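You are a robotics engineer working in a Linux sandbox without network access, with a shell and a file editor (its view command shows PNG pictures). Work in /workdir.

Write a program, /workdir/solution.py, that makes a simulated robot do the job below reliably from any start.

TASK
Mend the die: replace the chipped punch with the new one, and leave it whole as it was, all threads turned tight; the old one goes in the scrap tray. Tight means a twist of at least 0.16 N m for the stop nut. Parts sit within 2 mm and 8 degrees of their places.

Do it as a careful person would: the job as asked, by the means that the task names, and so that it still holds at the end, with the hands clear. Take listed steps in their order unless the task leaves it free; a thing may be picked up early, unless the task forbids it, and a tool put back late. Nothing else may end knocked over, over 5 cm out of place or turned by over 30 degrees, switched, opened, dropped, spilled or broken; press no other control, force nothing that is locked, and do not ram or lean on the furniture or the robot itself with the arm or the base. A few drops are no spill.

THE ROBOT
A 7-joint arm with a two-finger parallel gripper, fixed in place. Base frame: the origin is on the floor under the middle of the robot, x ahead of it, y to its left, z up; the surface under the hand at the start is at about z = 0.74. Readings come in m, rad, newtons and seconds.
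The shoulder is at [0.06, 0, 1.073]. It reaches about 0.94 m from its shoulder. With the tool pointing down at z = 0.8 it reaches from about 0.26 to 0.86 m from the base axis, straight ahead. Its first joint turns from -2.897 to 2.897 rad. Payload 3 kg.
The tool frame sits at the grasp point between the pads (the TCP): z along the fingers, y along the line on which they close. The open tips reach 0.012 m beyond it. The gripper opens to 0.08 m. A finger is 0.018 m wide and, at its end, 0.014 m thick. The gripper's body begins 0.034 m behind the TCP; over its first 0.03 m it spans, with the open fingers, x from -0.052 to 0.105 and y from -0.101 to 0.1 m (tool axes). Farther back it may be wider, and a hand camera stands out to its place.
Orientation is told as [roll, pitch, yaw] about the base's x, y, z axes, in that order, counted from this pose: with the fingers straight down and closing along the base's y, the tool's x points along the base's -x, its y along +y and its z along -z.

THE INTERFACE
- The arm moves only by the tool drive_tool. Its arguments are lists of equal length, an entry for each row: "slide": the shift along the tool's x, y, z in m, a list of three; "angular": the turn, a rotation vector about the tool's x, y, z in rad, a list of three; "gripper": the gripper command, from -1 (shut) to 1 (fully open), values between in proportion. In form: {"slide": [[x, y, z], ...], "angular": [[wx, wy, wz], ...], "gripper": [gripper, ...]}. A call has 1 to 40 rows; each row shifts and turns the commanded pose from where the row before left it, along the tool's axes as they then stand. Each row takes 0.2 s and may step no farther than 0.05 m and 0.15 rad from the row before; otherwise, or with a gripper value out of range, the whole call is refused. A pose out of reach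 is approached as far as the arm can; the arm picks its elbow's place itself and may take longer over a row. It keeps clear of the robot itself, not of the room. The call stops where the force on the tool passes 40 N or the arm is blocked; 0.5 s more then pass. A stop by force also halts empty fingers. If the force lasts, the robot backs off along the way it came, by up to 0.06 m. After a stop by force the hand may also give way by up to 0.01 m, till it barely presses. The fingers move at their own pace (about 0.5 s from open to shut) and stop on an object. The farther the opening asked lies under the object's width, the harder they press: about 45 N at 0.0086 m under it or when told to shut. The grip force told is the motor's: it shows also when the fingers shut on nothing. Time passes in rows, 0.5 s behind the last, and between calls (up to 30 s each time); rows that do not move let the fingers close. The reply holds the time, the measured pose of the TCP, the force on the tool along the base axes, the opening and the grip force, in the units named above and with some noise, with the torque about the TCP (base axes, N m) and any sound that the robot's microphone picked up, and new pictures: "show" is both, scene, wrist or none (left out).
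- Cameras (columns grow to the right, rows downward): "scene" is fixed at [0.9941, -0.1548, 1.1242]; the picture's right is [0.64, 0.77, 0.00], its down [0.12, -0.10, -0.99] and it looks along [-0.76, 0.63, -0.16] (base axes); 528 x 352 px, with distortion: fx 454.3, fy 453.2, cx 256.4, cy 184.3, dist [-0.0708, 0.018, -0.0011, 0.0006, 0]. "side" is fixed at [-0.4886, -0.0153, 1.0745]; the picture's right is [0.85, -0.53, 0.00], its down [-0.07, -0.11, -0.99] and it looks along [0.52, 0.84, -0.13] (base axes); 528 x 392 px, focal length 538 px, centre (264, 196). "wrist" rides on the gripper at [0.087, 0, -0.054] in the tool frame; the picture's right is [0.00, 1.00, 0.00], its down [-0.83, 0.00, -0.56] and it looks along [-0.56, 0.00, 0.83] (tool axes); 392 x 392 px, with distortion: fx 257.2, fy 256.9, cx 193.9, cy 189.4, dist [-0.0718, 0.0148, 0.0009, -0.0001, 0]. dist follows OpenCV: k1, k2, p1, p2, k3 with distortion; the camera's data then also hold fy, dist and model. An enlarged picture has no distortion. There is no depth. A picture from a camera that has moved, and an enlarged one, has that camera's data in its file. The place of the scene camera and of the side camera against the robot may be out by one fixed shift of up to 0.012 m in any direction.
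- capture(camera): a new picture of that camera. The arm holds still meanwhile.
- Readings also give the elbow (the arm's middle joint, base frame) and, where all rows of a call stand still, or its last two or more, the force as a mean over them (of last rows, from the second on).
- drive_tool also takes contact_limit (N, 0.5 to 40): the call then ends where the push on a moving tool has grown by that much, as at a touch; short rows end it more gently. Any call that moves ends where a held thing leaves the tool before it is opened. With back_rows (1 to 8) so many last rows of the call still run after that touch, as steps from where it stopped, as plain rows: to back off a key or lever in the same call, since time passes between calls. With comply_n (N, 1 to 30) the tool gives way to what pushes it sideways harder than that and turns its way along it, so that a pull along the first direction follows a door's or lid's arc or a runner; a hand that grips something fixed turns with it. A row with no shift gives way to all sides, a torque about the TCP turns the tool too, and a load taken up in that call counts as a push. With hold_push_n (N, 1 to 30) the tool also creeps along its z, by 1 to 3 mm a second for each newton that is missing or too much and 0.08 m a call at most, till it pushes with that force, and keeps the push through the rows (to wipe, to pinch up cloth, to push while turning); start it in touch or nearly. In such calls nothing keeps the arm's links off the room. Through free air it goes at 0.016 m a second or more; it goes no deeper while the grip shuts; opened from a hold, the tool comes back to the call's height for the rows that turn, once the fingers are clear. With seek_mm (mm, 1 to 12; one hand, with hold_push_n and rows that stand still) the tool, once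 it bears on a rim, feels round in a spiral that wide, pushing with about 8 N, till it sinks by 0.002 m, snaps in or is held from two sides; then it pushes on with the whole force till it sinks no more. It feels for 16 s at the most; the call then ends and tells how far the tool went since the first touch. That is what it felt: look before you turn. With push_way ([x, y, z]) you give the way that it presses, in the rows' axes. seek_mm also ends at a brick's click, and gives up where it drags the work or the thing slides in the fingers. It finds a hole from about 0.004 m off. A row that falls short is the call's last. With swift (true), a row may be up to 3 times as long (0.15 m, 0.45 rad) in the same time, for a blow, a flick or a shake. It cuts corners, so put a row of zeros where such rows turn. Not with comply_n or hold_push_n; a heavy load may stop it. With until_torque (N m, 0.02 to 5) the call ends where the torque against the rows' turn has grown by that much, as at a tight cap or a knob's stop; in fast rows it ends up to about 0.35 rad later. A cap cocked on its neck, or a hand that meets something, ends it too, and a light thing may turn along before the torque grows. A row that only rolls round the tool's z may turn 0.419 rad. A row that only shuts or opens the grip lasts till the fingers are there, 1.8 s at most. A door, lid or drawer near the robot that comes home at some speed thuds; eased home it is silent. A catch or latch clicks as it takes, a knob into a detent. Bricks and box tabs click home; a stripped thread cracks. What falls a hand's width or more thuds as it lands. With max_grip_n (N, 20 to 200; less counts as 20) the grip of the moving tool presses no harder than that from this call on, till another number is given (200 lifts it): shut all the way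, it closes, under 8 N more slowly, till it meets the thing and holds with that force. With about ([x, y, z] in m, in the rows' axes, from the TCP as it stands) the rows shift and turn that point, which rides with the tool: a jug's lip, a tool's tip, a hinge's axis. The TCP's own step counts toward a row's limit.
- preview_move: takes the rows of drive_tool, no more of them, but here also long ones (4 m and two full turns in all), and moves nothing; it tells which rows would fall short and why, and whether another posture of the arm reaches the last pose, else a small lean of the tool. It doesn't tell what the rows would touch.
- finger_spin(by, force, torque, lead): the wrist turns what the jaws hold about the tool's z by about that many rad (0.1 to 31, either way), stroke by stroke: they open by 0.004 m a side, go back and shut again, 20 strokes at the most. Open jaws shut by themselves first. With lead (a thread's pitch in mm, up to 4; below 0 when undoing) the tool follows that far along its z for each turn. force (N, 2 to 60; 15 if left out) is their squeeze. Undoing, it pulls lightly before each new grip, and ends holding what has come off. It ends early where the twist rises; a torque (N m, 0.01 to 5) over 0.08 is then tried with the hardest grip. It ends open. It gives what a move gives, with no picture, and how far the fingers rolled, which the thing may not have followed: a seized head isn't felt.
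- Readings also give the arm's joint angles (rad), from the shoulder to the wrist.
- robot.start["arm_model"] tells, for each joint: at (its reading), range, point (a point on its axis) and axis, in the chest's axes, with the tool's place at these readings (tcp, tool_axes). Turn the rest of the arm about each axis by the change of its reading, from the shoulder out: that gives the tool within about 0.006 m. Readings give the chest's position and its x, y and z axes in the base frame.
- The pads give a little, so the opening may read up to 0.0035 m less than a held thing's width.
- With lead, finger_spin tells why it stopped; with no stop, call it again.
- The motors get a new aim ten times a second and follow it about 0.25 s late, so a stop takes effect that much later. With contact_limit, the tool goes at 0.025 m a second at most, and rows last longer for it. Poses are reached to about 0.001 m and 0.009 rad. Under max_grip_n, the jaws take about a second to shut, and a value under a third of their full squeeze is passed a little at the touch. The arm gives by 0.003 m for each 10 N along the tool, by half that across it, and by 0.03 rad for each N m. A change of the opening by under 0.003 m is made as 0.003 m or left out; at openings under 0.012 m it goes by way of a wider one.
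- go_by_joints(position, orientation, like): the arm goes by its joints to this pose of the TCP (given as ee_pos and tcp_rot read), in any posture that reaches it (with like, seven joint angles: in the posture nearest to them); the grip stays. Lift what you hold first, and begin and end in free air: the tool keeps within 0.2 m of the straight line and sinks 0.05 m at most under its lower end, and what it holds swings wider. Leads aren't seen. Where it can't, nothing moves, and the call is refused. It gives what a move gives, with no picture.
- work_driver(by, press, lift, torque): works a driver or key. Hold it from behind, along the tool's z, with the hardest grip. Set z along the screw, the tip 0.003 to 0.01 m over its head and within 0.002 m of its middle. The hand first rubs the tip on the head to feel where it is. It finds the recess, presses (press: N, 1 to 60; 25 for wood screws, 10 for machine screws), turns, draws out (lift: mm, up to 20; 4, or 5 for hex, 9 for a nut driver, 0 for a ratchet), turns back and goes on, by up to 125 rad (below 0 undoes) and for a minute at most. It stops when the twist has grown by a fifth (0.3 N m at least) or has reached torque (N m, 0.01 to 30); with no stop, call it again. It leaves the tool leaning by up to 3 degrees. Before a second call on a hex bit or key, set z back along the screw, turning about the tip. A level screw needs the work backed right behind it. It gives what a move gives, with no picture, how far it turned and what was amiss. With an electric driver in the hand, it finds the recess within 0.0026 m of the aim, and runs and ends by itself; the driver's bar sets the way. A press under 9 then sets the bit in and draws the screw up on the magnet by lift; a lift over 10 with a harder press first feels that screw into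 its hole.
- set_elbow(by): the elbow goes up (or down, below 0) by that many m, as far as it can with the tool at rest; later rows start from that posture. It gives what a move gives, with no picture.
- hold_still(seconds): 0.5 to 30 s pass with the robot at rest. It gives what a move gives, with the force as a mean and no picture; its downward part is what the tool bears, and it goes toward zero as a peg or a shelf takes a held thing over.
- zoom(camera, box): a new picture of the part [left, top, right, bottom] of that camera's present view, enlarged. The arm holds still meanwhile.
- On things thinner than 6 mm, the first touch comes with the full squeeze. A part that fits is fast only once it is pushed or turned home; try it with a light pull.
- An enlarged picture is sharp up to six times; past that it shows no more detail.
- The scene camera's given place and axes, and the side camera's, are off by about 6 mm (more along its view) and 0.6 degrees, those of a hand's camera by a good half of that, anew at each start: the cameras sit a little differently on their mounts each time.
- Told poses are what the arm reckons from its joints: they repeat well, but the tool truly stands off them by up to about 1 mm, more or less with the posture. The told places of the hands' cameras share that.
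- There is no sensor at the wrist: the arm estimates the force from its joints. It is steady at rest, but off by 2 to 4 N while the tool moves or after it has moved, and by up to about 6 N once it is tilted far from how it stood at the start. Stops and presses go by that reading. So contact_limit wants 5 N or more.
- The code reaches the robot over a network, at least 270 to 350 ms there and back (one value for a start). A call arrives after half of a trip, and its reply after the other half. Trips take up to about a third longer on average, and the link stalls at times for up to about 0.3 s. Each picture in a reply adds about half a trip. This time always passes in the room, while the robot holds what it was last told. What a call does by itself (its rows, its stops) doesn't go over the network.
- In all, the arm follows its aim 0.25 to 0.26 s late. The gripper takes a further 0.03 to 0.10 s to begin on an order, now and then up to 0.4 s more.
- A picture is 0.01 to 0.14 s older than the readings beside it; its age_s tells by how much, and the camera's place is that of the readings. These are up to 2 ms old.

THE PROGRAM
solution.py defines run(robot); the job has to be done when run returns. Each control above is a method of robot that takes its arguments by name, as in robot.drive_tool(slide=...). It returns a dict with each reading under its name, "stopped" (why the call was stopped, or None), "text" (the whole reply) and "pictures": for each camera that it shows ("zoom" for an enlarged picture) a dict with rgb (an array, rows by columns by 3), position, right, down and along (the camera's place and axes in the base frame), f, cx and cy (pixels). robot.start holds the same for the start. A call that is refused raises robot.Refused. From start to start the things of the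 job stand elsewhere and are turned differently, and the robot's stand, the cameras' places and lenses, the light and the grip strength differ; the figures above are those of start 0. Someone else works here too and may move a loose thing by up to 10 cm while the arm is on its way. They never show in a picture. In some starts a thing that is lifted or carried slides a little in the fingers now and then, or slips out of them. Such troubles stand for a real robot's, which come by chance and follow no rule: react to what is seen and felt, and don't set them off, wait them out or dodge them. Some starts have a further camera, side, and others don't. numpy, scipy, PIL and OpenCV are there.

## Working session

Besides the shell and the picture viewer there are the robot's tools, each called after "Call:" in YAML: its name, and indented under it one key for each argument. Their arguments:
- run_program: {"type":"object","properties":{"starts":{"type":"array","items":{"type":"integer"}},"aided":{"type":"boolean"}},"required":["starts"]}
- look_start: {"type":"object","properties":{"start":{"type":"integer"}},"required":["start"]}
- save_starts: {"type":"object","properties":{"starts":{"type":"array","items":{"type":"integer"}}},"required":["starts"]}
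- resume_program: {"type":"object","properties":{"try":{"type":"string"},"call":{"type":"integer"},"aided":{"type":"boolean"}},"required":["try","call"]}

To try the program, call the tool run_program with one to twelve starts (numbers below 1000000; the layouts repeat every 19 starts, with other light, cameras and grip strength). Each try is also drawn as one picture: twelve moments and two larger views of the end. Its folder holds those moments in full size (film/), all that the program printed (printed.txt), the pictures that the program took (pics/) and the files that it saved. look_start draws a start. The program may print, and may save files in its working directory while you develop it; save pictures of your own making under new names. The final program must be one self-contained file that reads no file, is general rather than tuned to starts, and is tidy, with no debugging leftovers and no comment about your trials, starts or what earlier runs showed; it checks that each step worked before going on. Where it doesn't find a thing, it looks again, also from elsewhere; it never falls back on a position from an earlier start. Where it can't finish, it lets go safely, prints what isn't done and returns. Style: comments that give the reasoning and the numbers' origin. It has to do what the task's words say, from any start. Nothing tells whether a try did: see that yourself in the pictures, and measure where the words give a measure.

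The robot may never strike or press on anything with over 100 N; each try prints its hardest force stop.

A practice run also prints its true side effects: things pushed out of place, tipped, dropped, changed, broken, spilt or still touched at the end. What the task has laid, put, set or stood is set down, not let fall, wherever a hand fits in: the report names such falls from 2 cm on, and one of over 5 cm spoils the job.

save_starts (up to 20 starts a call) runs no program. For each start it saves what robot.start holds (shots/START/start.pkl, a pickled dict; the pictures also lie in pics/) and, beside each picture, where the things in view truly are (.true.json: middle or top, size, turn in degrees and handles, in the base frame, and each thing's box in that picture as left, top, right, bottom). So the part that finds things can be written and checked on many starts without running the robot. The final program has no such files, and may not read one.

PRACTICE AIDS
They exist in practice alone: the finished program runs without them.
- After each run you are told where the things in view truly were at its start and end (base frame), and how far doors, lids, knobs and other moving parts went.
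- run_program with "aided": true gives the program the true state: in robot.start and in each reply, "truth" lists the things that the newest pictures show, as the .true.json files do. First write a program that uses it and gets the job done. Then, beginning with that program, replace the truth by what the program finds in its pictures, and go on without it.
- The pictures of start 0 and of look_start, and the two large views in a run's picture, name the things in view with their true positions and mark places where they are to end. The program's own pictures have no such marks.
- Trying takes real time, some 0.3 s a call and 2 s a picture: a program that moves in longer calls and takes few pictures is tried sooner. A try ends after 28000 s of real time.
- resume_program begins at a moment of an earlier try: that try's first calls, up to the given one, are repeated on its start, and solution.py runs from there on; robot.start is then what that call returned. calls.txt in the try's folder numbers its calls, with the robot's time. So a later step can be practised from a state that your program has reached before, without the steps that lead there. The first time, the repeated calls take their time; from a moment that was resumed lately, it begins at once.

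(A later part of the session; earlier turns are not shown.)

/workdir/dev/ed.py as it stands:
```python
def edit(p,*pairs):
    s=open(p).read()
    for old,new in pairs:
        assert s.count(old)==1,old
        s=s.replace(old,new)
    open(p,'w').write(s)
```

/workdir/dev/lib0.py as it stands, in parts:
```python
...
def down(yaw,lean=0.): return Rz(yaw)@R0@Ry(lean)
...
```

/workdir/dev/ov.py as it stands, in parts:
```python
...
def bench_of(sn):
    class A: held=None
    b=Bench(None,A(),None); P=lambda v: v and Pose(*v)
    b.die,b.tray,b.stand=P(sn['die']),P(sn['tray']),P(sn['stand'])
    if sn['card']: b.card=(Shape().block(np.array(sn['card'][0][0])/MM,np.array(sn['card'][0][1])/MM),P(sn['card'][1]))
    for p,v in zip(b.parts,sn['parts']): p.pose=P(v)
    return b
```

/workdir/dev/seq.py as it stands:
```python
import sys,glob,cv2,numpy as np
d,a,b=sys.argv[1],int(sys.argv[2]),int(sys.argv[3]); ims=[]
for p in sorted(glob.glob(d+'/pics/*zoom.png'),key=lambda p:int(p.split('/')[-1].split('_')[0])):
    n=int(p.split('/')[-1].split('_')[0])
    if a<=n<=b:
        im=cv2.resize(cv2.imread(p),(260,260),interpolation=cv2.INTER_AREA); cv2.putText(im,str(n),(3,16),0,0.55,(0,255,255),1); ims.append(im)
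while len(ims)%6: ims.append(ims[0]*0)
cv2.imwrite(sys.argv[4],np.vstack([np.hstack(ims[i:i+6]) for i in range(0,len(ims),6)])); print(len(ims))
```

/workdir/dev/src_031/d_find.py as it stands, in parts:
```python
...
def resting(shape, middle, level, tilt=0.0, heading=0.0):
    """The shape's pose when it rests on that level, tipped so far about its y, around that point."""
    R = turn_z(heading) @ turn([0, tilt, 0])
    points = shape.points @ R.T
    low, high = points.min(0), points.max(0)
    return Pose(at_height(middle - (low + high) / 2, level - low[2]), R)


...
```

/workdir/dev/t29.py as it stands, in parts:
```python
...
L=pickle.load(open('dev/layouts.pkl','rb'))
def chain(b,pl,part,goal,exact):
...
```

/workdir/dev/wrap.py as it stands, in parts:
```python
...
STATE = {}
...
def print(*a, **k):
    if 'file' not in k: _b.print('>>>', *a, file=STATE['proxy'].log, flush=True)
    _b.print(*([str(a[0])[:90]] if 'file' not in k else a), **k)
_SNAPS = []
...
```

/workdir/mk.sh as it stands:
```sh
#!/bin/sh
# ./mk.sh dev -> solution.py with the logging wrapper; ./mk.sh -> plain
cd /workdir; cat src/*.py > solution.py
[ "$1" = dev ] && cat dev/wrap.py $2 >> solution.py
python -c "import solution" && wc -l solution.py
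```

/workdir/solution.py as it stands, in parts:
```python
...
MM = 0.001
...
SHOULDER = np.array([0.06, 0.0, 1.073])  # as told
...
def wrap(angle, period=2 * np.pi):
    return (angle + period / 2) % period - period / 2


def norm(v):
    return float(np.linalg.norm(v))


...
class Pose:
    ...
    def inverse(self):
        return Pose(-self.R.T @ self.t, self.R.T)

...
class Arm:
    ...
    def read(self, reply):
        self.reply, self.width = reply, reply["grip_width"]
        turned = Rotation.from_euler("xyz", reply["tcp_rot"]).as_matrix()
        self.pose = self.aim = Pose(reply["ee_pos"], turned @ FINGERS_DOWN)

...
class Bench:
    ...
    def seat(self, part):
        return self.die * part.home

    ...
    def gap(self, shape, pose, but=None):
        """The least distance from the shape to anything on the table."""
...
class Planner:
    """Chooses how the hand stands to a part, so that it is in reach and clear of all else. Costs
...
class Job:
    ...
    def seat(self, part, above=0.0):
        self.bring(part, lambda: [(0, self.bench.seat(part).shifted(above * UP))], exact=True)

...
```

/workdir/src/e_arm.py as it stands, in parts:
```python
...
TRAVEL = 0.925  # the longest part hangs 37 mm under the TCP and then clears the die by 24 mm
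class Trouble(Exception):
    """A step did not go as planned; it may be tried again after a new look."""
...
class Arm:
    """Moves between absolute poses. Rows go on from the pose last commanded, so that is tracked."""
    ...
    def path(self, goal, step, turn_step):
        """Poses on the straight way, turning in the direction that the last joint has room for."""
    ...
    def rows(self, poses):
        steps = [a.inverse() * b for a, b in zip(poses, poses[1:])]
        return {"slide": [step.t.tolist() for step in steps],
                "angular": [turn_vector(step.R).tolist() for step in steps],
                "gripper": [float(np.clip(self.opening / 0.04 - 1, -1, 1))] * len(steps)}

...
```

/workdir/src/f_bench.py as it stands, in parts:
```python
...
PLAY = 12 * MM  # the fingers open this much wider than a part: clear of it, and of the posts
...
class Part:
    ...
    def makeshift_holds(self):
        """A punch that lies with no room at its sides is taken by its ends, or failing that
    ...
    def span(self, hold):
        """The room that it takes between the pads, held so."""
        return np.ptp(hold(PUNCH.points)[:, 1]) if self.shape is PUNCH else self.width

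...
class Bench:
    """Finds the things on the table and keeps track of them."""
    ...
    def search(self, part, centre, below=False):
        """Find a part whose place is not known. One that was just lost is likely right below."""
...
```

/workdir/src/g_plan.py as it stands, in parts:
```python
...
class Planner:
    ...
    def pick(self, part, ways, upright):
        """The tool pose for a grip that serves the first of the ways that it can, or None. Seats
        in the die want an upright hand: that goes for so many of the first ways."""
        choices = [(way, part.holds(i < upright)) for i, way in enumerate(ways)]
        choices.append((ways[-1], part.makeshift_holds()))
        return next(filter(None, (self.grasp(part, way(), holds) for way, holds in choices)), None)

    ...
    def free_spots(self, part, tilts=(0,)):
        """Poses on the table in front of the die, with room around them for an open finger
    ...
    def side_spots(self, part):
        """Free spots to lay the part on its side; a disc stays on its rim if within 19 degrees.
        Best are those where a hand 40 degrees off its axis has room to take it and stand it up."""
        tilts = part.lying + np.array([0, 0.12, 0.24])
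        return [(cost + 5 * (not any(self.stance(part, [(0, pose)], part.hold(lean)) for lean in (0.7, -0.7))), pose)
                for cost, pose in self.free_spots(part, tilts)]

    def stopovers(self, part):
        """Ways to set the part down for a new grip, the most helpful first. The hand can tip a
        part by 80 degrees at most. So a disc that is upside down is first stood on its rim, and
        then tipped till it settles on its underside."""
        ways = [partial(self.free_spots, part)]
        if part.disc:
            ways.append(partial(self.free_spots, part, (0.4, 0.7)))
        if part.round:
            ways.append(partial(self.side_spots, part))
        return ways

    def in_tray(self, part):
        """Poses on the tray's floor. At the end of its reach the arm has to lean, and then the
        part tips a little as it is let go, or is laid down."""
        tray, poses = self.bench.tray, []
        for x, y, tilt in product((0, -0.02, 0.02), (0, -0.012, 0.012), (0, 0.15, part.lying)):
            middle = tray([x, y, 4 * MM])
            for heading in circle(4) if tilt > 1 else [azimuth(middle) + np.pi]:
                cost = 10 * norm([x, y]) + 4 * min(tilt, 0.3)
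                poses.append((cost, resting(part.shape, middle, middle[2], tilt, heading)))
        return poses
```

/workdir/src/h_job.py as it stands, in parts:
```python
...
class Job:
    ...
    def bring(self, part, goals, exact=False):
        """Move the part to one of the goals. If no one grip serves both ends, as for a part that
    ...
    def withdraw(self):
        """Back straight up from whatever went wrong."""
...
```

View /workdir/runs/033_start319/film.png

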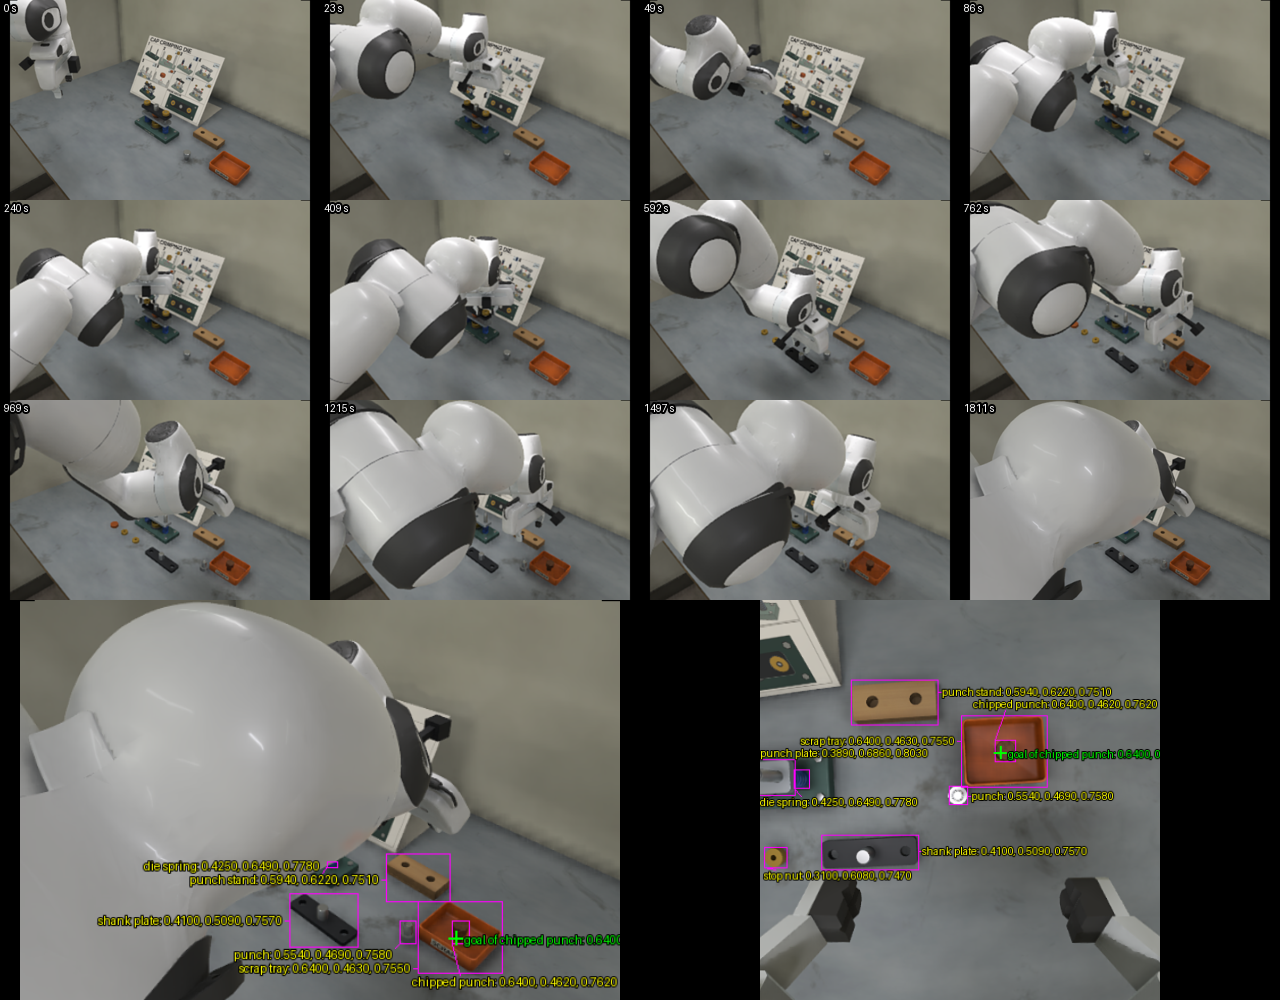

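```bash
cd /workdir && python dev/seq.py runs/033_start319 215 310 pics/a.png; grep -n zoom runs/033_start319/calls.txt | sed -n 38,75p | awk '{print $1,$2}' | tr '\n' ' '; cat runs/033_start319/pics/475_zoom.json
```

```text
18
141:141 617.0 146:146 626.7 151:151 634.1 154:154 640.2 157:157 644.9 160:160 649.3 162:162 652.3 167:167 662.6 172:172 670.4 175:175 676.7 184:184 689.0 189:189 728.1 194:194 740.2 200:200 755.2 205:205 768.0 210:210 795.8 216:216 833.9 222:222 847.5 227:227 857.7 232:232 880.7 238:238 918.8 244:244 934.3 249:249 968.9 254:254 1003.2 260:260 1041.5 266:266 1058.4 271:271 1069.9 276:276 1093.2 282:282 1131.3 288:288 1145.3 293:293 1156.6 298:298 1179.6 304:304 1216.7 310:310 1233.9 315:315 1246.2 320:320 1280.7 326:326 1318.8 332:332 1334.5 {"position": [0.4916, 0.5277, 0.9546], "right": [0.6779, 0.7352, 0.0023], "down": [0.6771, -0.6254, 0.3879], "along": [0.2866, -0.2614, -0.9217], "f": 839.3, "cx": 199.0, "cy": 192.4, "age_s": 0.024}
```

View /workdir/pics/a.png

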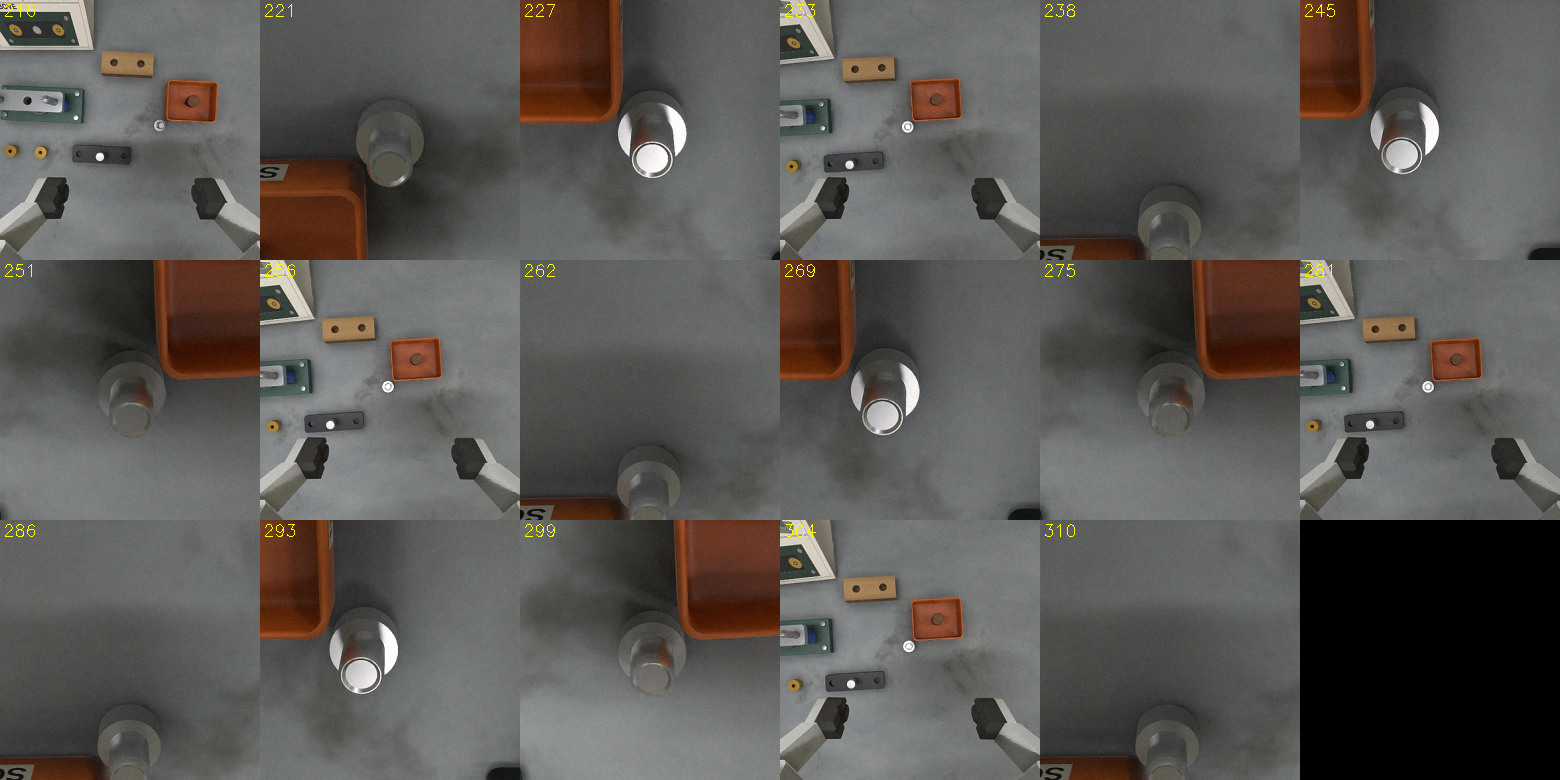

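```bash
cd /workdir && nproc && cp solution.py dev/solution_033.py && rm -rf dev/src_033 && cp -r src dev/src_033 && grep -n "def resting" -A12 src/d_find.py src/c_vision.py; cat dev/flip.py; cat > dev/t30.py <<'EOF'
exec(open('dev/t29.py').read().split("def scene")[0])
# a part is dropped at a random stage, near its way, half of the time against something
def todo_of(b,pl):
    todo=[(p,partial(pl.free_spots,p),False) for p in (*b.nuts,b.plate,b.pad)]+[(b.old,partial(pl.in_tray,b.old),False)]
    return todo+[(p,partial(lambda p:[(0,b.seat(p))],p),True) for p in (b.new,b.pad,b.plate,*b.nuts)]
def setup(seed,stages=None,kinds=None):
    rng=np.random.default_rng(seed); k=int(rng.integers(19)); b=bench_of(L[k]); pl=Planner(b); todo=todo_of(b,pl)
    stage=int(rng.choice(stages or range(10)))
    for p,g,ex in todo[:stage]:
        p.pose=min(g(),key=lambda e:e[0])[1]
    p,g,ex=todo[stage]; a=p.pose.t; z=min(g(),key=lambda e:e[0])[1].t
    kind='up' if not p.round else rng.choice(kinds or (['up','down'] if p.disc else ['up','down','lying','lying']))
    tilt=dict(up=0,down=np.pi,lying=p.lying)[kind]; touch=rng.random()<0.5
    while True:
        c=a+(z-a)*rng.random()+np.r_[rng.normal(0,0.05,2),0]
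        hd=rng.uniform(-np.pi,np.pi) if p.round else b.die.heading+rng.normal(0,0.3)
        p.pose=resting(p.shape,c,b.die.t[2],tilt,hd); gap=b.gap(p.shape,p.pose,but=p)
        inside=all(np.abs(b.tray.inverse()(c))[:2]<(0.055,0.045))
        if gap>0.3*MM and (not touch or gap<3*MM) and not inside and norm((c-SHOULDER)[:2])<0.83: break
    return b,pl,todo,stage,f'{seed} L{k} st{stage} {p.name} {kind} {np.round(b.die.inverse()(c)[:2]/MM)} hd {np.degrees(wrap(hd-b.die.heading)):.0f} r {norm((c-SHOULDER)[:2]):.3f} gap {gap/MM:.0f}'
def one(arg):
    b,pl,todo,stage,s=setup(*arg); t=time.time()
    ok,out=chain(b,pl,*todo[stage])
    return f'{"ok" if ok else "FAIL"} {s} {out} {time.time()-t:.0f}s'
if __name__=='__main__':
    from multiprocessing import Pool
    extra=[eval(a) for a in sys.argv[2:]]
    with Pool(2) as p:
        for l in p.imap(one,[(s,*extra) for s in eval(sys.argv[1])]): print(l,flush=True)
EOF
OMP_NUM_THREADS=1 timeout 570 python dev/t30.py "range(200)" > /tmp/mc30_a.txt 2>&1; grep -c ^ok /tmp/mc30_a.txt; grep -v ^ok /tmp/mc30_a.txt | cut -c1-200
```

```text
2
src/d_find.py:146:def resting(shape, middle, level, tilt=0.0, heading=0.0):
src/d_find.py-147-    """The shape's pose when it rests on that level, tipped so far about its y, around that point."""
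src/d_find.py-148-    R = turn_z(heading) @ turn([0, tilt, 0])
src/d_find.py-149-    points = shape.points @ R.T
src/d_find.py-150-    low, high = points.min(0), points.max(0)
src/d_find.py-151-    return Pose(at_height(middle - (low + high) / 2, level - low[2]), R)
src/d_find.py-152-
src/d_find.py-153-
src/d_find.py-154-def levelled(pose, scatter):
src/d_find.py-155-    """A tilt within the fit's scatter means that the thing stands flat."""
src/d_find.py-156-    return Pose(pose.t, turn_z(pose.heading)) if pose.tilt < scatter else pose

# ---- practice only: turn parked discs upside down, then let the job go on
def _flip(job, part):
    pl, keep = job.planner, Planner.stopovers
    Planner.stopovers = lambda self, p: [partial(self.free_spots, p, (np.pi / 2, np.pi / 2 - 0.12, np.pi / 2 - 0.24))]
    take = Job.take
    class Done(Exception): pass
    def _take(self, p, *a):
        if p.pose.tilt > 3: raise Done
        take(self, p, *a)
    Job.take = _take
    try: job.bring(part, lambda: pl.free_spots(part, (np.pi - 0.4, np.pi - 0.7)))
    except Done: print('FLIPPED ' + part.name)
    finally: Planner.stopovers, Job.take = keep, take
_search = Bench.search
def _told(self, part, *a, **k):
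    _search(self, part, *a, **k)
    print(f'  found {np.round(self.die.inverse()(part.pose.t) / MM)} tilt {np.degrees(part.pose.tilt):.0f}')
Bench.search = _told
_steps2 = Job.steps
def _with(self):
    s = _steps2(self)
    return s[:7] + [('flip pad', _flip, (self, self.bench.pad))] + s[7:9] + [('flip nut', _flip, (self, self.bench.nuts[0]))] + s[9:]
Job.steps = _with
76
FAIL 14 L2 st8 left nut down [-107.  -33.] hd -176 r 0.767 gap 1 ['NOGRIP'] 16s
FAIL 19 L11 st4 chipped punch down [ 94. -55.] hd 156 r 0.575 gap 3 ['NOGRIP'] 29s
FAIL 33 L16 st4 chipped punch down [ 35. -74.] hd -178 r 0.683 gap 21 ['NOGRIP'] 39s
FAIL 38 L4 st4 chipped punch down [121. -48.] hd -41 r 0.606 gap 18 ['NOGRIP'] 32s
FAIL 41 L12 st9 right nut down [55. 54.] hd 2 r 0.821 gap 1 ['NOGRIP'] 6s
FAIL 45 L17 st5 new punch lying [74. 70.] hd -6 r 0.806 gap 17 ['NOGRIP'] 6s
FAIL 53 L14 st0 left nut down [12. 54.] hd 152 r 0.760 gap 0 ['NOGRIP'] 21s
FAIL 65 L3 st0 left nut down [-46.  55.] hd -144 r 0.753 gap 1 ['NOGRIP'] 19s
FAIL 76 L10 st8 left nut up [28. 66.] hd -22 r 0.699 gap 12 ['NOGRIP'] 21s
```

```bash
cd /workdir && cat > /tmp/e2.py <<'EOF'
import sys; sys.path.insert(0,'dev')
from ed import edit
edit('src/g_plan.py',
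('''        choices.append((ways[-1], part.makeshift_holds()))
''','''        choices.append((partial(self.side_spots, part), part.makeshift_holds()))
'''),
('''        then tipped till it settles on its underside."""
''','''        then tipped till it settles on its underside. Where the hand has no room to lean, a part
        that is upside down is first carried clear as it is."""
'''),
('''            ways.append(partial(self.side_spots, part))
''','''            ways += [partial(self.side_spots, part), partial(self.free_spots, part, (np.pi,))]
'''),
('''part tips a little as it is let go, or is laid down."""''','''part tips a little as it is let go, or is laid down. Scrap may lie any way up."""'''),
('''(0, 0.15, part.lying)):''','''(0, 0.15, part.lying, np.pi)):'''))
EOF
python /tmp/e2.py && (OMP_NUM_THREADS=1 python dev/t30.py "range(300)" > /tmp/mc30_b.txt 2>&1; grep -c ^ok /tmp/mc30_b.txt; grep -v ^ok /tmp/mc30_b.txt | cut -c1-200)
```

```text
Still running in the background as job /tmp/bash_jobs.1000/302ba69f5b60 (pid 4288).
```

```bash
cd /workdir; wc -l /tmp/mc30_b.txt; grep -v ^ok /tmp/mc30_b.txt | cut -c1-260
```

```text
208 /tmp/mc30_b.txt
FAIL 41 L12 st9 right nut down [55. 54.] hd 2 r 0.821 gap 1 ['NOGRIP'] 6s
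FAIL 45 L17 st5 new punch lying [74. 70.] hd -6 r 0.806 gap 17 ['NOGRIP'] 4s
FAIL 53 L14 st0 left nut down [12. 54.] hd 152 r 0.760 gap 0 ['NOGRIP'] 21s
FAIL 65 L3 st0 left nut down [-46.  55.] hd -144 r 0.753 gap 1 ['NOGRIP'] 21s
FAIL 76 L10 st8 left nut up [28. 66.] hd -22 r 0.699 gap 12 ['NOGRIP'] 31s
FAIL 89 L16 st5 new punch down [186. -25.] hd 5 r 0.686 gap 39 ['skew0/3 lean 4>4 tilt 180>180', 'skew0/3 lean 4>4 tilt 180>180', 'skew0/3 lean 4>4 tilt 180>180', 'skew0/3 lean 4>4 tilt 180>180', 'skew0/3 lean 4>4 tilt 180>180', 'skew0/3 lean 4>4 tilt 180>180'
FAIL 93 L18 st9 right nut down [20. 55.] hd -165 r 0.716 gap 1 ['NOGRIP'] 17s
FAIL 98 L6 st9 right nut down [15. 67.] hd -131 r 0.796 gap 1 ['NOGRIP'] 9s
FAIL 109 L10 st5 new punch down [-17. 103.] hd -36 r 0.753 gap 46 ['skew0/3 lean 8>8 tilt 180>180', 'skew0/3 lean 4>4 tilt 180>180', 'skew0/3 lean 4>4 tilt 180>180', 'skew0/3 lean 4>4 tilt 180>180', 'skew0/3 lean 4>4 tilt 180>180', 'skew0/3 lean 4>4 tilt 180>1
FAIL 113 L5 st0 left nut down [-107.   40.] hd -135 r 0.822 gap 2 ['NOGRIP'] 7s
FAIL 133 L9 st9 right nut up [30. 54.] hd 7 r 0.804 gap 0 ['NOGRIP'] 12s
FAIL 160 L1 st5 new punch down [-50. 143.] hd -123 r 0.787 gap 1 ['skew0/3 lean 32>32 tilt 180>180', 'skew0/3 lean 4>4 tilt 180>180', 'skew0/3 lean 4>4 tilt 180>180', 'skew0/3 lean 4>4 tilt 180>180', 'skew0/3 lean 4>4 tilt 180>180', 'skew0/3 lean 4>4 tilt 180>
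FAIL 164 L10 st0 left nut up [-108.    6.] hd -75 r 0.726 gap 2 ['NOGRIP'] 31s
FAIL 203 L6 st7 shank plate up [55. 60.] hd -0 r 0.783 gap 0 ['NOGRIP'] 1s
```

```bash
cd /workdir; kill -- -$(cat /tmp/bash_jobs.1000/302ba69f5b60/pid) 2>/dev/null; grep -c "" /tmp/mc30_b.txt; for f in runs/0[12]*/printed.txt runs/03[13]*/printed.txt; do n=$(grep -c "left the tool\|not in the fingers" $f); [ $n -gt 0 ] && echo "$(dirname $f | cut -c6-) $(grep "left the tool\|not in the fingers" $f | cut -d: -f1 | tr '\n' ',') $(tail -1 $f | cut -c1-40)"; done | tail -70
```

```text
217
017_start42 shank plate,left nut, The die is mended.
018_start60 new punch,left nut, The die is mended.
018_start68 shank plate, The die is mended.
019_start92 left nut, The die is mended.
019_start95 backing pad, Stopped: the backing pad would not go to
020_start112 new punch, The die is mended.
020_start83 backing pad, The die is mended.
022_start4 left nut, Stopped: the left nut would not go to it
024_start4 left nut, The die is mended.
025_start196 backing pad, The die is mended.
026_start205 chipped punch, The die is mended.
026_start208 right nut,right nut, The die is mended.
026_start228 chipped punch, The die is mended.
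027_start5 new punch, Stopped: the new punch would not go to i
031_start312 chipped punch,shank plate, The die is mended.
031_start313 right nut, The die is mended.
033_start316 left nut, The die is mended.
033_start319 new punch, Stopped: the new punch would not go to i
033_start323 backing pad, The die is mended.
```

```bash
cd /workdir; cat dev/drop.py; cat dev/stow.py; for r in 021 022 023 024 027 028 029 030; do for f in runs/${r}_*/printed.txt; do echo "$(dirname $f | cut -c6-) drops $(grep -c -i "drop" $f) : $(tail -1 $f | cut -c1-70)"; done; done
```

```text
# ---- practice only: let each part go once above its seat
_rise = Arm.rise
_DROPPED = set()
def _dropping(self, z, step=0.025):
    job = STATE['job']; part = self.held
    if part and _sys._getframe(1).f_code.co_name == 'take' and part.name not in _DROPPED and part is not job.bench.new:
        rng = np.random.default_rng(int(job.robot.start['pictures']['wrist']['rgb'].sum()) + len(_DROPPED))
        _DROPPED.add(part.name); h = rng.uniform(0.02, 0.045)
        _rise(self, self.aim.t[2] + h, 5 * MM)
        self.grip(part.opening)
        raise Trouble(f'DROP from {h / MM:.0f} mm')
    _rise(self, z, step)
Arm.rise = _dropping
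_search = Bench.search
def _told(self, part, *a, **k):
    _search(self, part, *a, **k)
    print(f'   {part.name} at', ) if False else None
    print(f'  found {np.round(self.die.inverse()(part.pose.t) / MM)} tilt {np.degrees(part.pose.tilt):.0f}')
Bench.search = _told
_steps2 = Job.steps
Job.steps = lambda self: _steps2(self)[:6]

# ---- practice only: put the new punch into a hole of the stand, forget it, find it and take it out
def _stow(job):
    b, part = job.bench, job.bench.new
    for _ in b.surveys(b.die([0, 0.03, 0])):
        if b.stand: break
    next(b.surveys(b.stand.t))
    x = min((-30, 30), key=lambda x: norm((b.stand([x * MM, 0, 0]) - SHOULDER)[:2]))
    if int(job.robot.start['pictures']['wrist']['rgb'].sum()) % 2 and norm((b.stand([-x * MM, 0, 0]) - SHOULDER)[:2]) < 0.8: x = -x
    print(f'stand {np.round(b.stand.t, 3)} hole {x}')
    def sight():
        view = job.eye.look(b.stand([0, 0, 0.02]), 0.07, b.load())
        pose, score = fit([view], STAND, [b.stand], (5 * MM, 5 * MM, 0), (3 * MM, 3 * MM, 0, 0, 0, 0.05))
        return pose * b.stand.inverse() if score > LIKELY else Pose()
    b.sight_die = sight
    part.near = lambda pose, gap, angle: Part.near(part, pose, max(gap, 5 * MM), angle)
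    try: job.bring(part, lambda: [(0, Pose(b.stand([x * MM, 0, 5 * MM]), b.die.R))], exact=True)
    finally: del b.sight_die, part.near
    print(f'STOWED {np.round(b.stand.inverse()(part.pose.t) / MM, 1)}')
    job.withdraw()
    part.pose = b.stand = b.tray = None
def _refound(job):
    n = job.robot.n
    job.survey(); b = job.bench
    print(f'FOUND {np.round(b.stand.inverse()(b.new.pose.t) / MM, 1)} tilt {np.degrees(b.new.pose.tilt):.0f} in {job.robot.n - n} calls')
_steps2 = Job.steps
def _with(self):
    s = _steps2(self)
    return s[:1] + [('stow', _stow, (self,)), ('refind', _refound, (self,)), ('take out', self.park, (self.bench.new,))]
Job.steps = _with
021_start1 drops 5 : The die is mended.
021_start10 drops 5 : The die is mended.
021_start11 drops 5 : The die is mended.
021_start14 drops 5 : The die is mended.
021_start2 drops 5 : The die is mended.
021_start3 drops 4 : Stopped: the backing pad would not go to its place. Not done: take off
021_start6 drops 5 : The die is mended.
021_start9 drops 5 : The die is mended.
022_start1 drops 0 : Stopped: the left nut would not go to its place. Not done: flip nut; s
022_start12 drops 0 : Stopped: there is no room to set the left nut down. Not done: flip nut
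022_start4 drops 0 : Stopped: the left nut would not go to its place. Not done: flip nut; s
022_start9 drops 0 : Stopped: the left nut would not go to its place. Not done: flip nut; s
023_start1 drops 0 : [0.4981, 0.211, 0.7985] [-0.016, 0.913, 0.001] [0.651, 0.817, -0.358, 
024_start1 drops 0 : Stopped: the left nut is out of place. Not done: check the die.
024_start12 drops 0 : Stopped: the left nut would not go to its place. Not done: screw the l
024_start4 drops 0 : The die is mended.
024_start9 drops 0 : The die is mended.
027_start0 drops 0 : Stopped: the new punch would not go to its place. Not done: stow; refi
027_start1 drops 0 : Stopped: the new punch would not go to its place. Not done: stow; refi
027_start2 drops 0 : Stopped: the new punch would not go to its place. Not done: stow; refi
027_start3 drops 0 : Stopped: the new punch would not go to its place. Not done: stow; refi
027_start5 drops 0 : Stopped: the new punch would not go to its place. Not done: stow; refi
027_start6 drops 0 : Stopped: the new punch would not go to its place. Not done: stow; refi
027_start7 drops 0 : Stopped: the new punch would not go to its place. Not done: stow; refi
027_start9 drops 0 : Stopped: the new punch would not go to its place. Not done: stow; refi
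028_start1 drops 0 : The die is mended.
028_start10 drops 0 : The die is mended.
028_start11 drops 0 : The die is mended.
028_start2 drops 0 : The die is mended.
028_start3 drops 0 : Stopped: the new punch would not go to its place. Not done: take out.
028_start5 drops 0 : The die is mended.
029_start1 drops 0 : The die is mended.
029_start10 drops 0 : The die is mended.
029_start13 drops 0 : Stopped: the arm fell short of its aim. Not done: refind; take out.
029_start18 drops 0 : Stopped: the new punch would not go to its place. Not done: take out.
029_start2 drops 0 : The die is mended.
029_start3 drops 0 : The die is mended.
030_start10 drops 0 : The die is mended.
030_start11 drops 0 : The die is mended.
030_start13 drops 0 : The die is mended.
030_start18 drops 0 : The die is mended.
030_start3 drops 0 : The die is mended.
030_start8 drops 0 : The die is mended.
```

```bash
cd /workdir && cat > /tmp/e3.py <<'EOF'
import sys; sys.path.insert(0,'dev')
from ed import edit
edit('src/g_plan.py',
('''        """Free spots to lay the part on its side; a disc stays on its rim if within 19 degrees.
        Best are those where a hand 40 degrees off its axis has room to take it and stand it up."""
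        tilts = part.lying + np.array([0, 0.12, 0.24])
''','''        """Free spots to lay the part on its side. A disc stays on its rim if within 19 degrees,
        and a punch settles from 60. Best are those spots where a hand 40 degrees off the part's
        axis has room to take it and stand it up."""
        tilts = part.lying + np.array([0, 0.12, 0.24] if part.disc else [0, 0.12, 0.24, 0.45, 0.7])
'''))
EOF
python /tmp/e3.py && (OMP_NUM_THREADS=1 timeout 570 python dev/t30.py "range(1000,1016)" "[5]" "['down']" | cut -c1-330)
```

```text
ok 1000 L3 st5 new punch down [155.  -3.] hd -94 r 0.664 gap 51 ['skew0/2 lean 28>49 tilt 180>103', 'skew0/1 lean 29>48 tilt 77>0', 'skew0/0 lean 0>0 tilt 0>0'] 16s
FAIL 1001 L17 st5 new punch down [-15.  54.] hd 149 r 0.820 gap 1 ['NOGRIP'] 7s
ok 1002 L11 st5 new punch down [-66. -55.] hd 75 r 0.544 gap 3 ['skew0/2 lean 28>49 tilt 180>103', 'skew0/1 lean 19>64 tilt 77>0', 'skew0/0 lean 0>0 tilt 0>0'] 19s
ok 1003 L5 st5 new punch down [116.  22.] hd 26 r 0.687 gap 2 ['skew0/3 lean 4>4 tilt 180>180', 'skew0/2 lean 28>49 tilt 180>103', 'skew0/1 lean 29>48 tilt 77>0', 'skew0/0 lean 0>0 tilt 0>0'] 43s
ok 1004 L13 st5 new punch down [-107.   39.] hd 130 r 0.674 gap 3 ['skew0/2 lean 32>31 tilt 180>117', 'skew0/2 lean 45>5 tilt 117>77', 'skew0/1 lean 45>32 tilt 77>0', 'skew0/0 lean 0>0 tilt 0>0'] 29s
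ok 1005 L8 st5 new punch down [-153.   44.] hd -99 r 0.739 gap 49 ['skew0/2 lean 28>49 tilt 180>103', 'skew0/1 lean 25>52 tilt 77>0', 'skew0/0 lean 0>0 tilt 0>0'] 17s
ok 1006 L9 st5 new punch down [ 58. -75.] hd -165 r 0.674 gap 22 ['skew0/2 lean 24>53 tilt 180>103', 'skew0/1 lean 29>48 tilt 77>0', 'skew0/0 lean 0>0 tilt 0>0'] 23s
ok 1007 L1 st5 new punch down [-64.  74.] hd -128 r 0.727 gap 21 ['skew0/3 lean 20>20 tilt 180>180', 'skew0/2 lean 28>49 tilt 180>103', 'skew0/1 lean 25>52 tilt 77>0', 'skew0/0 lean 0>0 tilt 0>0'] 36s
ok 1008 L6 st5 new punch down [122.  18.] hd -1 r 0.735 gap 17 ['skew0/2 lean 28>49 tilt 180>103', 'skew0/1 lean 29>48 tilt 77>0', 'skew0/0 lean 0>0 tilt 0>0'] 22s
ok 1009 L13 st5 new punch down [ 68. -54.] hd 51 r 0.547 gap 2 ['skew0/2 lean 28>49 tilt 180>103', 'skew0/1 lean 19>64 tilt 77>0', 'skew0/0 lean 0>0 tilt 0>0'] 19s
ok 1010 L13 st5 new punch down [-28. 120.] hd 143 r 0.733 gap 56 ['skew0/2 lean 12>51 tilt 180>117', 'skew0/2 lean 9>31 tilt 117>77', 'skew0/1 lean 29>48 tilt 77>0', 'skew0/0 lean 0>0 tilt 0>0'] 16s
ok 1011 L5 st5 new punch down [-41.  56.] hd 54 r 0.795 gap 3 ['skew0/3 lean 4>4 tilt 180>180', 'skew0/2 lean 28>49 tilt 180>103', 'skew0/1 lean 29>48 tilt 77>0', 'skew0/0 lean 0>0 tilt 0>0'] 21s
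ok 1012 L14 st5 new punch down [  63. -165.] hd 149 r 0.536 gap 29 ['skew0/2 lean 28>49 tilt 180>103', 'skew0/1 lean 29>48 tilt 77>0', 'skew0/0 lean 0>0 tilt 0>0'] 14s
ok 1013 L2 st5 new punch down [108.  10.] hd 178 r 0.680 gap 3 ['skew0/2 lean 28>49 tilt 180>103', 'skew0/1 lean 29>48 tilt 77>0', 'skew0/0 lean 0>0 tilt 0>0'] 15s
ok 1014 L11 st5 new punch down [-84.  57.] hd 99 r 0.657 gap 5 ['skew0/2 lean 32>31 tilt 180>117', 'skew0/2 lean 45>5 tilt 117>77', 'skew0/1 lean 45>32 tilt 77>0', 'skew0/0 lean 0>0 tilt 0>0'] 19s
ok 1015 L10 st5 new punch down [13. 91.] hd -37 r 0.728 gap 38 ['skew0/3 lean 24>24 tilt 180>180', 'skew0/2 lean 28>49 tilt 180>103', 'skew0/1 lean 29>48 tilt 77>0', 'skew0/0 lean 0>0 tilt 0>0'] 30s
```

```bash
cd /workdir && cat > dev/drop2.py <<'EOF'

# ---- practice only: let each part go once on each of its ways, somewhere on the way
_go = Arm.go
_PLAN = {}
def _dropping(self, goal, step=0.03, turn_step=0.13):
    job = STATE['job']; part = self.held; key = _SNAPS[-1]['name'] if _SNAPS else None
    who = [fr.name for fr in _tb.extract_stack()[-3:-1]]
    if part and not key.startswith('no') and goal.t[2] > TRAVEL - MM and step > 0.02:
        rng = np.random.default_rng(int(job.robot.start['pictures']['wrist']['rgb'].sum()) + len(_SNAPS))
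        when = _PLAN.setdefault(key, [['take', 'rise'], ['put', 'travel']][int(rng.integers(2))])
        if who == when:
            _PLAN[key] = None
            poses = self.path(goal, step, turn_step) + [goal] * 2
            k = int(rng.integers(0, len(poses) - 2)); rows = self.rows(poses[:k + 3])
            self.opening = part.span(self.hold) + PLAY
            rows['gripper'][k:] = self.rows(poses[:k + 3])['gripper'][k:]
            self.read(self.robot.drive_tool(**rows))
            raise Trouble(f'DROP {when[1]} {np.round(job.bench.die.inverse()(self.pose.t) / MM)}')
    _go(self, goal, step, turn_step)
Arm.go = _dropping
_search = Bench.search
def _told(self, part, *a, **k):
    _search(self, part, *a, **k)
    print(f'  found {np.round(self.die.inverse()(part.pose(part.middle)) / MM)} tilt {np.degrees(part.pose.tilt):.0f}')
Bench.search = _told
def _head(job):
    part = job.bench.new
    job.bring(part, lambda: job.planner.side_spots(part))
    job.bring(part, lambda: job.planner.free_spots(part, (np.pi, np.pi - 0.4)))
    job.withdraw()
    job.bench.search(part, part.pose.t, True)
_steps2 = Job.steps
def _with(self):
    s = _steps2(self)
    return s[:1] + [('no head', _head, (self,)), ('no stand', self.park, (self.bench.new,))] * HEAD + s[1:] * (not HEAD)
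Job.steps = _with
HEAD = 1
EOF
./mk.sh dev dev/drop2.py
```

```text
1686 solution.py
```

Call:
run_program:
  starts: [1,3,12,15]

```text
start 1: the program ran to its end; ended at 1264 s after 426 calls; force stops 0; side effects: none; picture: runs/034_start1/film.png
truly, at the start (base frame, m): die ring middle [0.659, 0.21, 0.769], turned -90.0 degrees; die spring middle [0.659, 0.262, 0.778], turned -90.0 degrees; die spring middle [0.659, 0.158, 0.778], turned -90.0 degrees; punch plate middle [0.66, 0.21, 0.803], turned -90.0 degrees; punch middle [0.752, 0.316, 0.758], turned 132.0 degrees; backing pad middle [0.66, 0.21, 0.824], turned -90.0 degrees; shank plate middle [0.66, 0.21, 0.847], turned -90.0 degrees; stop nut middle [0.659, 0.262, 0.847], turned -90.0 degrees; stop nut middle [0.66, 0.158, 0.847], turned -90.0 degrees; chipped punch middle [0.66, 0.21, 0.804], turned -90.0 degrees; die scrap top [0.679, -0.125, 0.744], turned -90.0 degrees
truly, at the end (base frame, m): die ring middle [0.659, 0.21, 0.769], turned -90.0 degrees; die spring middle [0.659, 0.262, 0.778], turned -90.0 degrees; die spring middle [0.659, 0.158, 0.778], turned -90.0 degrees; punch plate middle [0.66, 0.21, 0.803], turned -90.0 degrees; punch middle [0.55, 0.139, 0.758], turned 105.0 degrees; shank plate middle [0.66, 0.21, 0.847], turned -90.0 degrees; stop nut middle [0.659, 0.262, 0.847], turned -90.0 degrees; stop nut middle [0.66, 0.158, 0.847], turned -90.0 degrees; chipped punch middle [0.66, 0.21, 0.804], turned -90.0 degrees; die scrap top [0.679, -0.125, 0.744], turned -90.0 degrees; punch stand middle [0.76, 0.02, 0.751], turned -90.0 degrees; scrap tray middle [0.679, -0.125, 0.755], turned -90.0 degrees; die leaflet middle [0.916, 0.192, 0.873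], turned -88.0 degrees
  found [-106.   93.   18.] tilt 0
new punch: DROP rise [-106.   89.  137.]
  found [-109.  139.   22.] tilt 148
new punch: it is not where it should be
  found [ -83. -110.   14.] tilt 74
new punch: it has shifted
new punch: it is not where it should be
  found [ 69. -97.  12.] tilt 76
new punch: it is not where it should be
  found [ -70. -121.   13.] tilt 76
new punch: it is not where it should be
  found [ -81. -112.   18.] tilt 178
  found [  -1. -111.   18.] tilt 180
new punch: it is not where it should be
  found [ -75. -111.   12.] tilt 77
The die is mended.

start 3: the program ran to its end; ended at 785 s after 276 calls; force stops 0; side effects: none; picture: runs/034_start3/film.png
truly, at the start (base frame, m): die ring middle [0.65, -0.353, 0.769], turned -135.0 degrees; die spring middle [0.687, -0.316, 0.778], turned -135.0 degrees; die spring middle [0.613, -0.39, 0.778], turned -135.0 degrees; punch plate middle [0.65, -0.353, 0.803], turned -135.0 degrees; punch middle [0.491, -0.442, 0.758], turned 7.0 degrees; backing pad middle [0.65, -0.353, 0.824], turned -135.0 degrees; shank plate middle [0.65, -0.353, 0.847], turned -135.0 degrees; stop nut middle [0.687, -0.316, 0.847], turned -135.0 degrees; stop nut middle [0.613, -0.39, 0.847], turned -135.0 degrees; chipped punch middle [0.65, -0.353, 0.804], turned -135.0 degrees; die scrap top [0.427, -0.604, 0.744], turned -135.0 degrees
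truly, at the end (base frame, m): die ring middle [0.65, -0.353, 0.769], turned -135.0 degrees; die spring middle [0.687, -0.316, 0.778], turned -135.0 degrees; die spring middle [0.613, -0.39, 0.778], turned -135.0 degrees; punch plate middle [0.65, -0.353, 0.803], turned -135.0 degrees; punch middle [0.626, -0.227, 0.758], turned 36.0 degrees; backing pad middle [0.65, -0.353, 0.824], turned -135.0 degrees; shank plate middle [0.65, -0.353, 0.847], turned -135.0 degrees; stop nut middle [0.687, -0.316, 0.847], turned -135.0 degrees; stop nut middle [0.613, -0.39, 0.847], turned -135.0 degrees; chipped punch middle [0.65, -0.353, 0.804], turned -135.0 degrees; die scrap top [0.427, -0.604, 0.744], turned -135.0 degrees; punch stand middle [0.587, -0.558, 0.751], turned -135.0 degrees; die leaflet middle [0.76, -0.62, 0.873], turned -128.0 degrees
  found [175. -50.  18.] tilt 0
new punch: DROP travel [ 17. -88. 185.]
  found [-52. -92.  13.] tilt 76
new punch: it is not where it should be
  found [ -67. -115.   12.] tilt 77
new punch: it is not where it should be
  found [ -82. -112.   18.] tilt 180
  found [   0. -109.   19.] tilt 180
new punch: it is not where it should be
  found [ -80. -110.   12.] tilt 76
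The die is mended.

start 12: the program ran to its end; ended at 835 s after 293 calls; force stops 0; side effects: none; picture: runs/034_start12/film.png
truly, at the start (base frame, m): die ring middle [0.65, -0.495, 0.769], turned -135.0 degrees; die spring middle [0.687, -0.458, 0.778], turned -135.0 degrees; die spring middle [0.613, -0.531, 0.778], turned -135.0 degrees; punch plate middle [0.65, -0.495, 0.803], turned -135.0 degrees; punch middle [0.551, -0.507, 0.758], turned 6.0 degrees; backing pad middle [0.65, -0.495, 0.824], turned -135.0 degrees; shank plate middle [0.65, -0.495, 0.847], turned -135.0 degrees; stop nut middle [0.687, -0.458, 0.847], turned -135.0 degrees; stop nut middle [0.613, -0.531, 0.847], turned -135.0 degrees; chipped punch middle [0.65, -0.495, 0.804], turned -135.0 degrees; die scrap top [0.427, -0.746, 0.744], turned -135.0 degrees
truly, at the end (base frame, m): die ring middle [0.65, -0.495, 0.769], turned -135.0 degrees; die spring middle [0.687, -0.458, 0.778], turned -135.0 degrees; die spring middle [0.613, -0.531, 0.778], turned -135.0 degrees; punch plate middle [0.65, -0.495, 0.803], turned -135.0 degrees; punch middle [0.523, -0.466, 0.758], turned -178.0 degrees; backing pad middle [0.65, -0.495, 0.824], turned -135.0 degrees; shank plate middle [0.65, -0.495, 0.847], turned -135.0 degrees; stop nut middle [0.687, -0.458, 0.847], turned -135.0 degrees; stop nut middle [0.613, -0.531, 0.847], turned -135.0 degrees; chipped punch middle [0.65, -0.495, 0.804], turned -135.0 degrees; die scrap top [0.427, -0.746, 0.744], turned -135.0 degrees; punch stand middle [0.587, -0.7, 0.751], turned -135.0 degrees; scrap tray middle [0.427, -0.746, 0.755], turned -135.0 degrees; die leaflet middle [0.858, -0.677, 0.873],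 turned -134.0 degrees
  found [ 79. -61.  19.] tilt 0
new punch: DROP rise [ 78. -65. 137.]
  found [ 100. -120.   18.] tilt 180
new punch: it is not where it should be
  found [   5. -128.   13.] tilt 76
new punch: it is not where it should be
  found [ -82. -109.   18.] tilt 180
  found [   0. -108.   18.] tilt 180
new punch: it is not where it should be
  found [ -80. -114.   12.] tilt 76
The die is mended.

start 15: the program ran to its end; ended at 884 s after 384 calls; force stops 0; side effects: none; picture: runs/034_start15/film.png
truly, at the start (base frame, m): die ring middle [0.389, 0.686, 0.769], turned -45.0 degrees; die spring middle [0.352, 0.722, 0.778], turned -45.0 degrees; die spring middle [0.425, 0.649, 0.778], turned -45.0 degrees; punch plate middle [0.389, 0.686, 0.803], turned -45.0 degrees; punch middle [0.5, 0.516, 0.758], turned -155.0 degrees; backing pad middle [0.389, 0.686, 0.824], turned -45.0 degrees; shank plate middle [0.389, 0.686, 0.847], turned -45.0 degrees; stop nut middle [0.352, 0.722, 0.847], turned -45.0 degrees; stop nut middle [0.425, 0.649, 0.847], turned -45.0 degrees; chipped punch middle [0.389, 0.686, 0.804], turned -45.0 degrees; die scrap top [0.64, 0.463, 0.744], turned -45.0 degrees
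truly, at the end (base frame, m): die ring middle [0.389, 0.686, 0.769], turned -45.0 degrees; die spring middle [0.352, 0.722, 0.778], turned -45.0 degrees; die spring middle [0.425, 0.649, 0.778], turned -45.0 degrees; punch plate middle [0.389, 0.686, 0.803], turned -45.0 degrees; punch middle [0.31, 0.608, 0.758], turned -29.0 degrees; backing pad middle [0.389, 0.686, 0.824], turned -45.0 degrees; shank plate middle [0.389, 0.686, 0.847], turned -45.0 degrees; stop nut middle [0.352, 0.722, 0.847], turned -45.0 degrees; stop nut middle [0.425, 0.649, 0.847], turned -45.0 degrees; chipped punch middle [0.389, 0.686, 0.804], turned -45.0 degrees; punch stand middle [0.594, 0.622, 0.751], turned -45.0 degrees; die leaflet middle [0.469, 0.915, 0.873], turned -42.0 degrees; scrap tray middle [0.64, 0.463, 0.755], turned -45.0 degrees
  found [198. -41.  18.] tilt 0
new punch: DROP rise [200. -45. 161.]
  found [208.  20.  18.] tilt 180
new punch: it is not where it should be
  found [  -5. -112.   14.] tilt 75
new punch: stopped in row 7: the held thing left the tool; the commanded pose is now the m
Stopped: the new punch would not go to its place. Not done: no head; no stand.
```

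```bash
cd /workdir && sed -i 's/^HEAD = 1/HEAD = 0/' dev/drop2.py && ./mk.sh dev dev/drop2.py
```

```text
1686 solution.py
```

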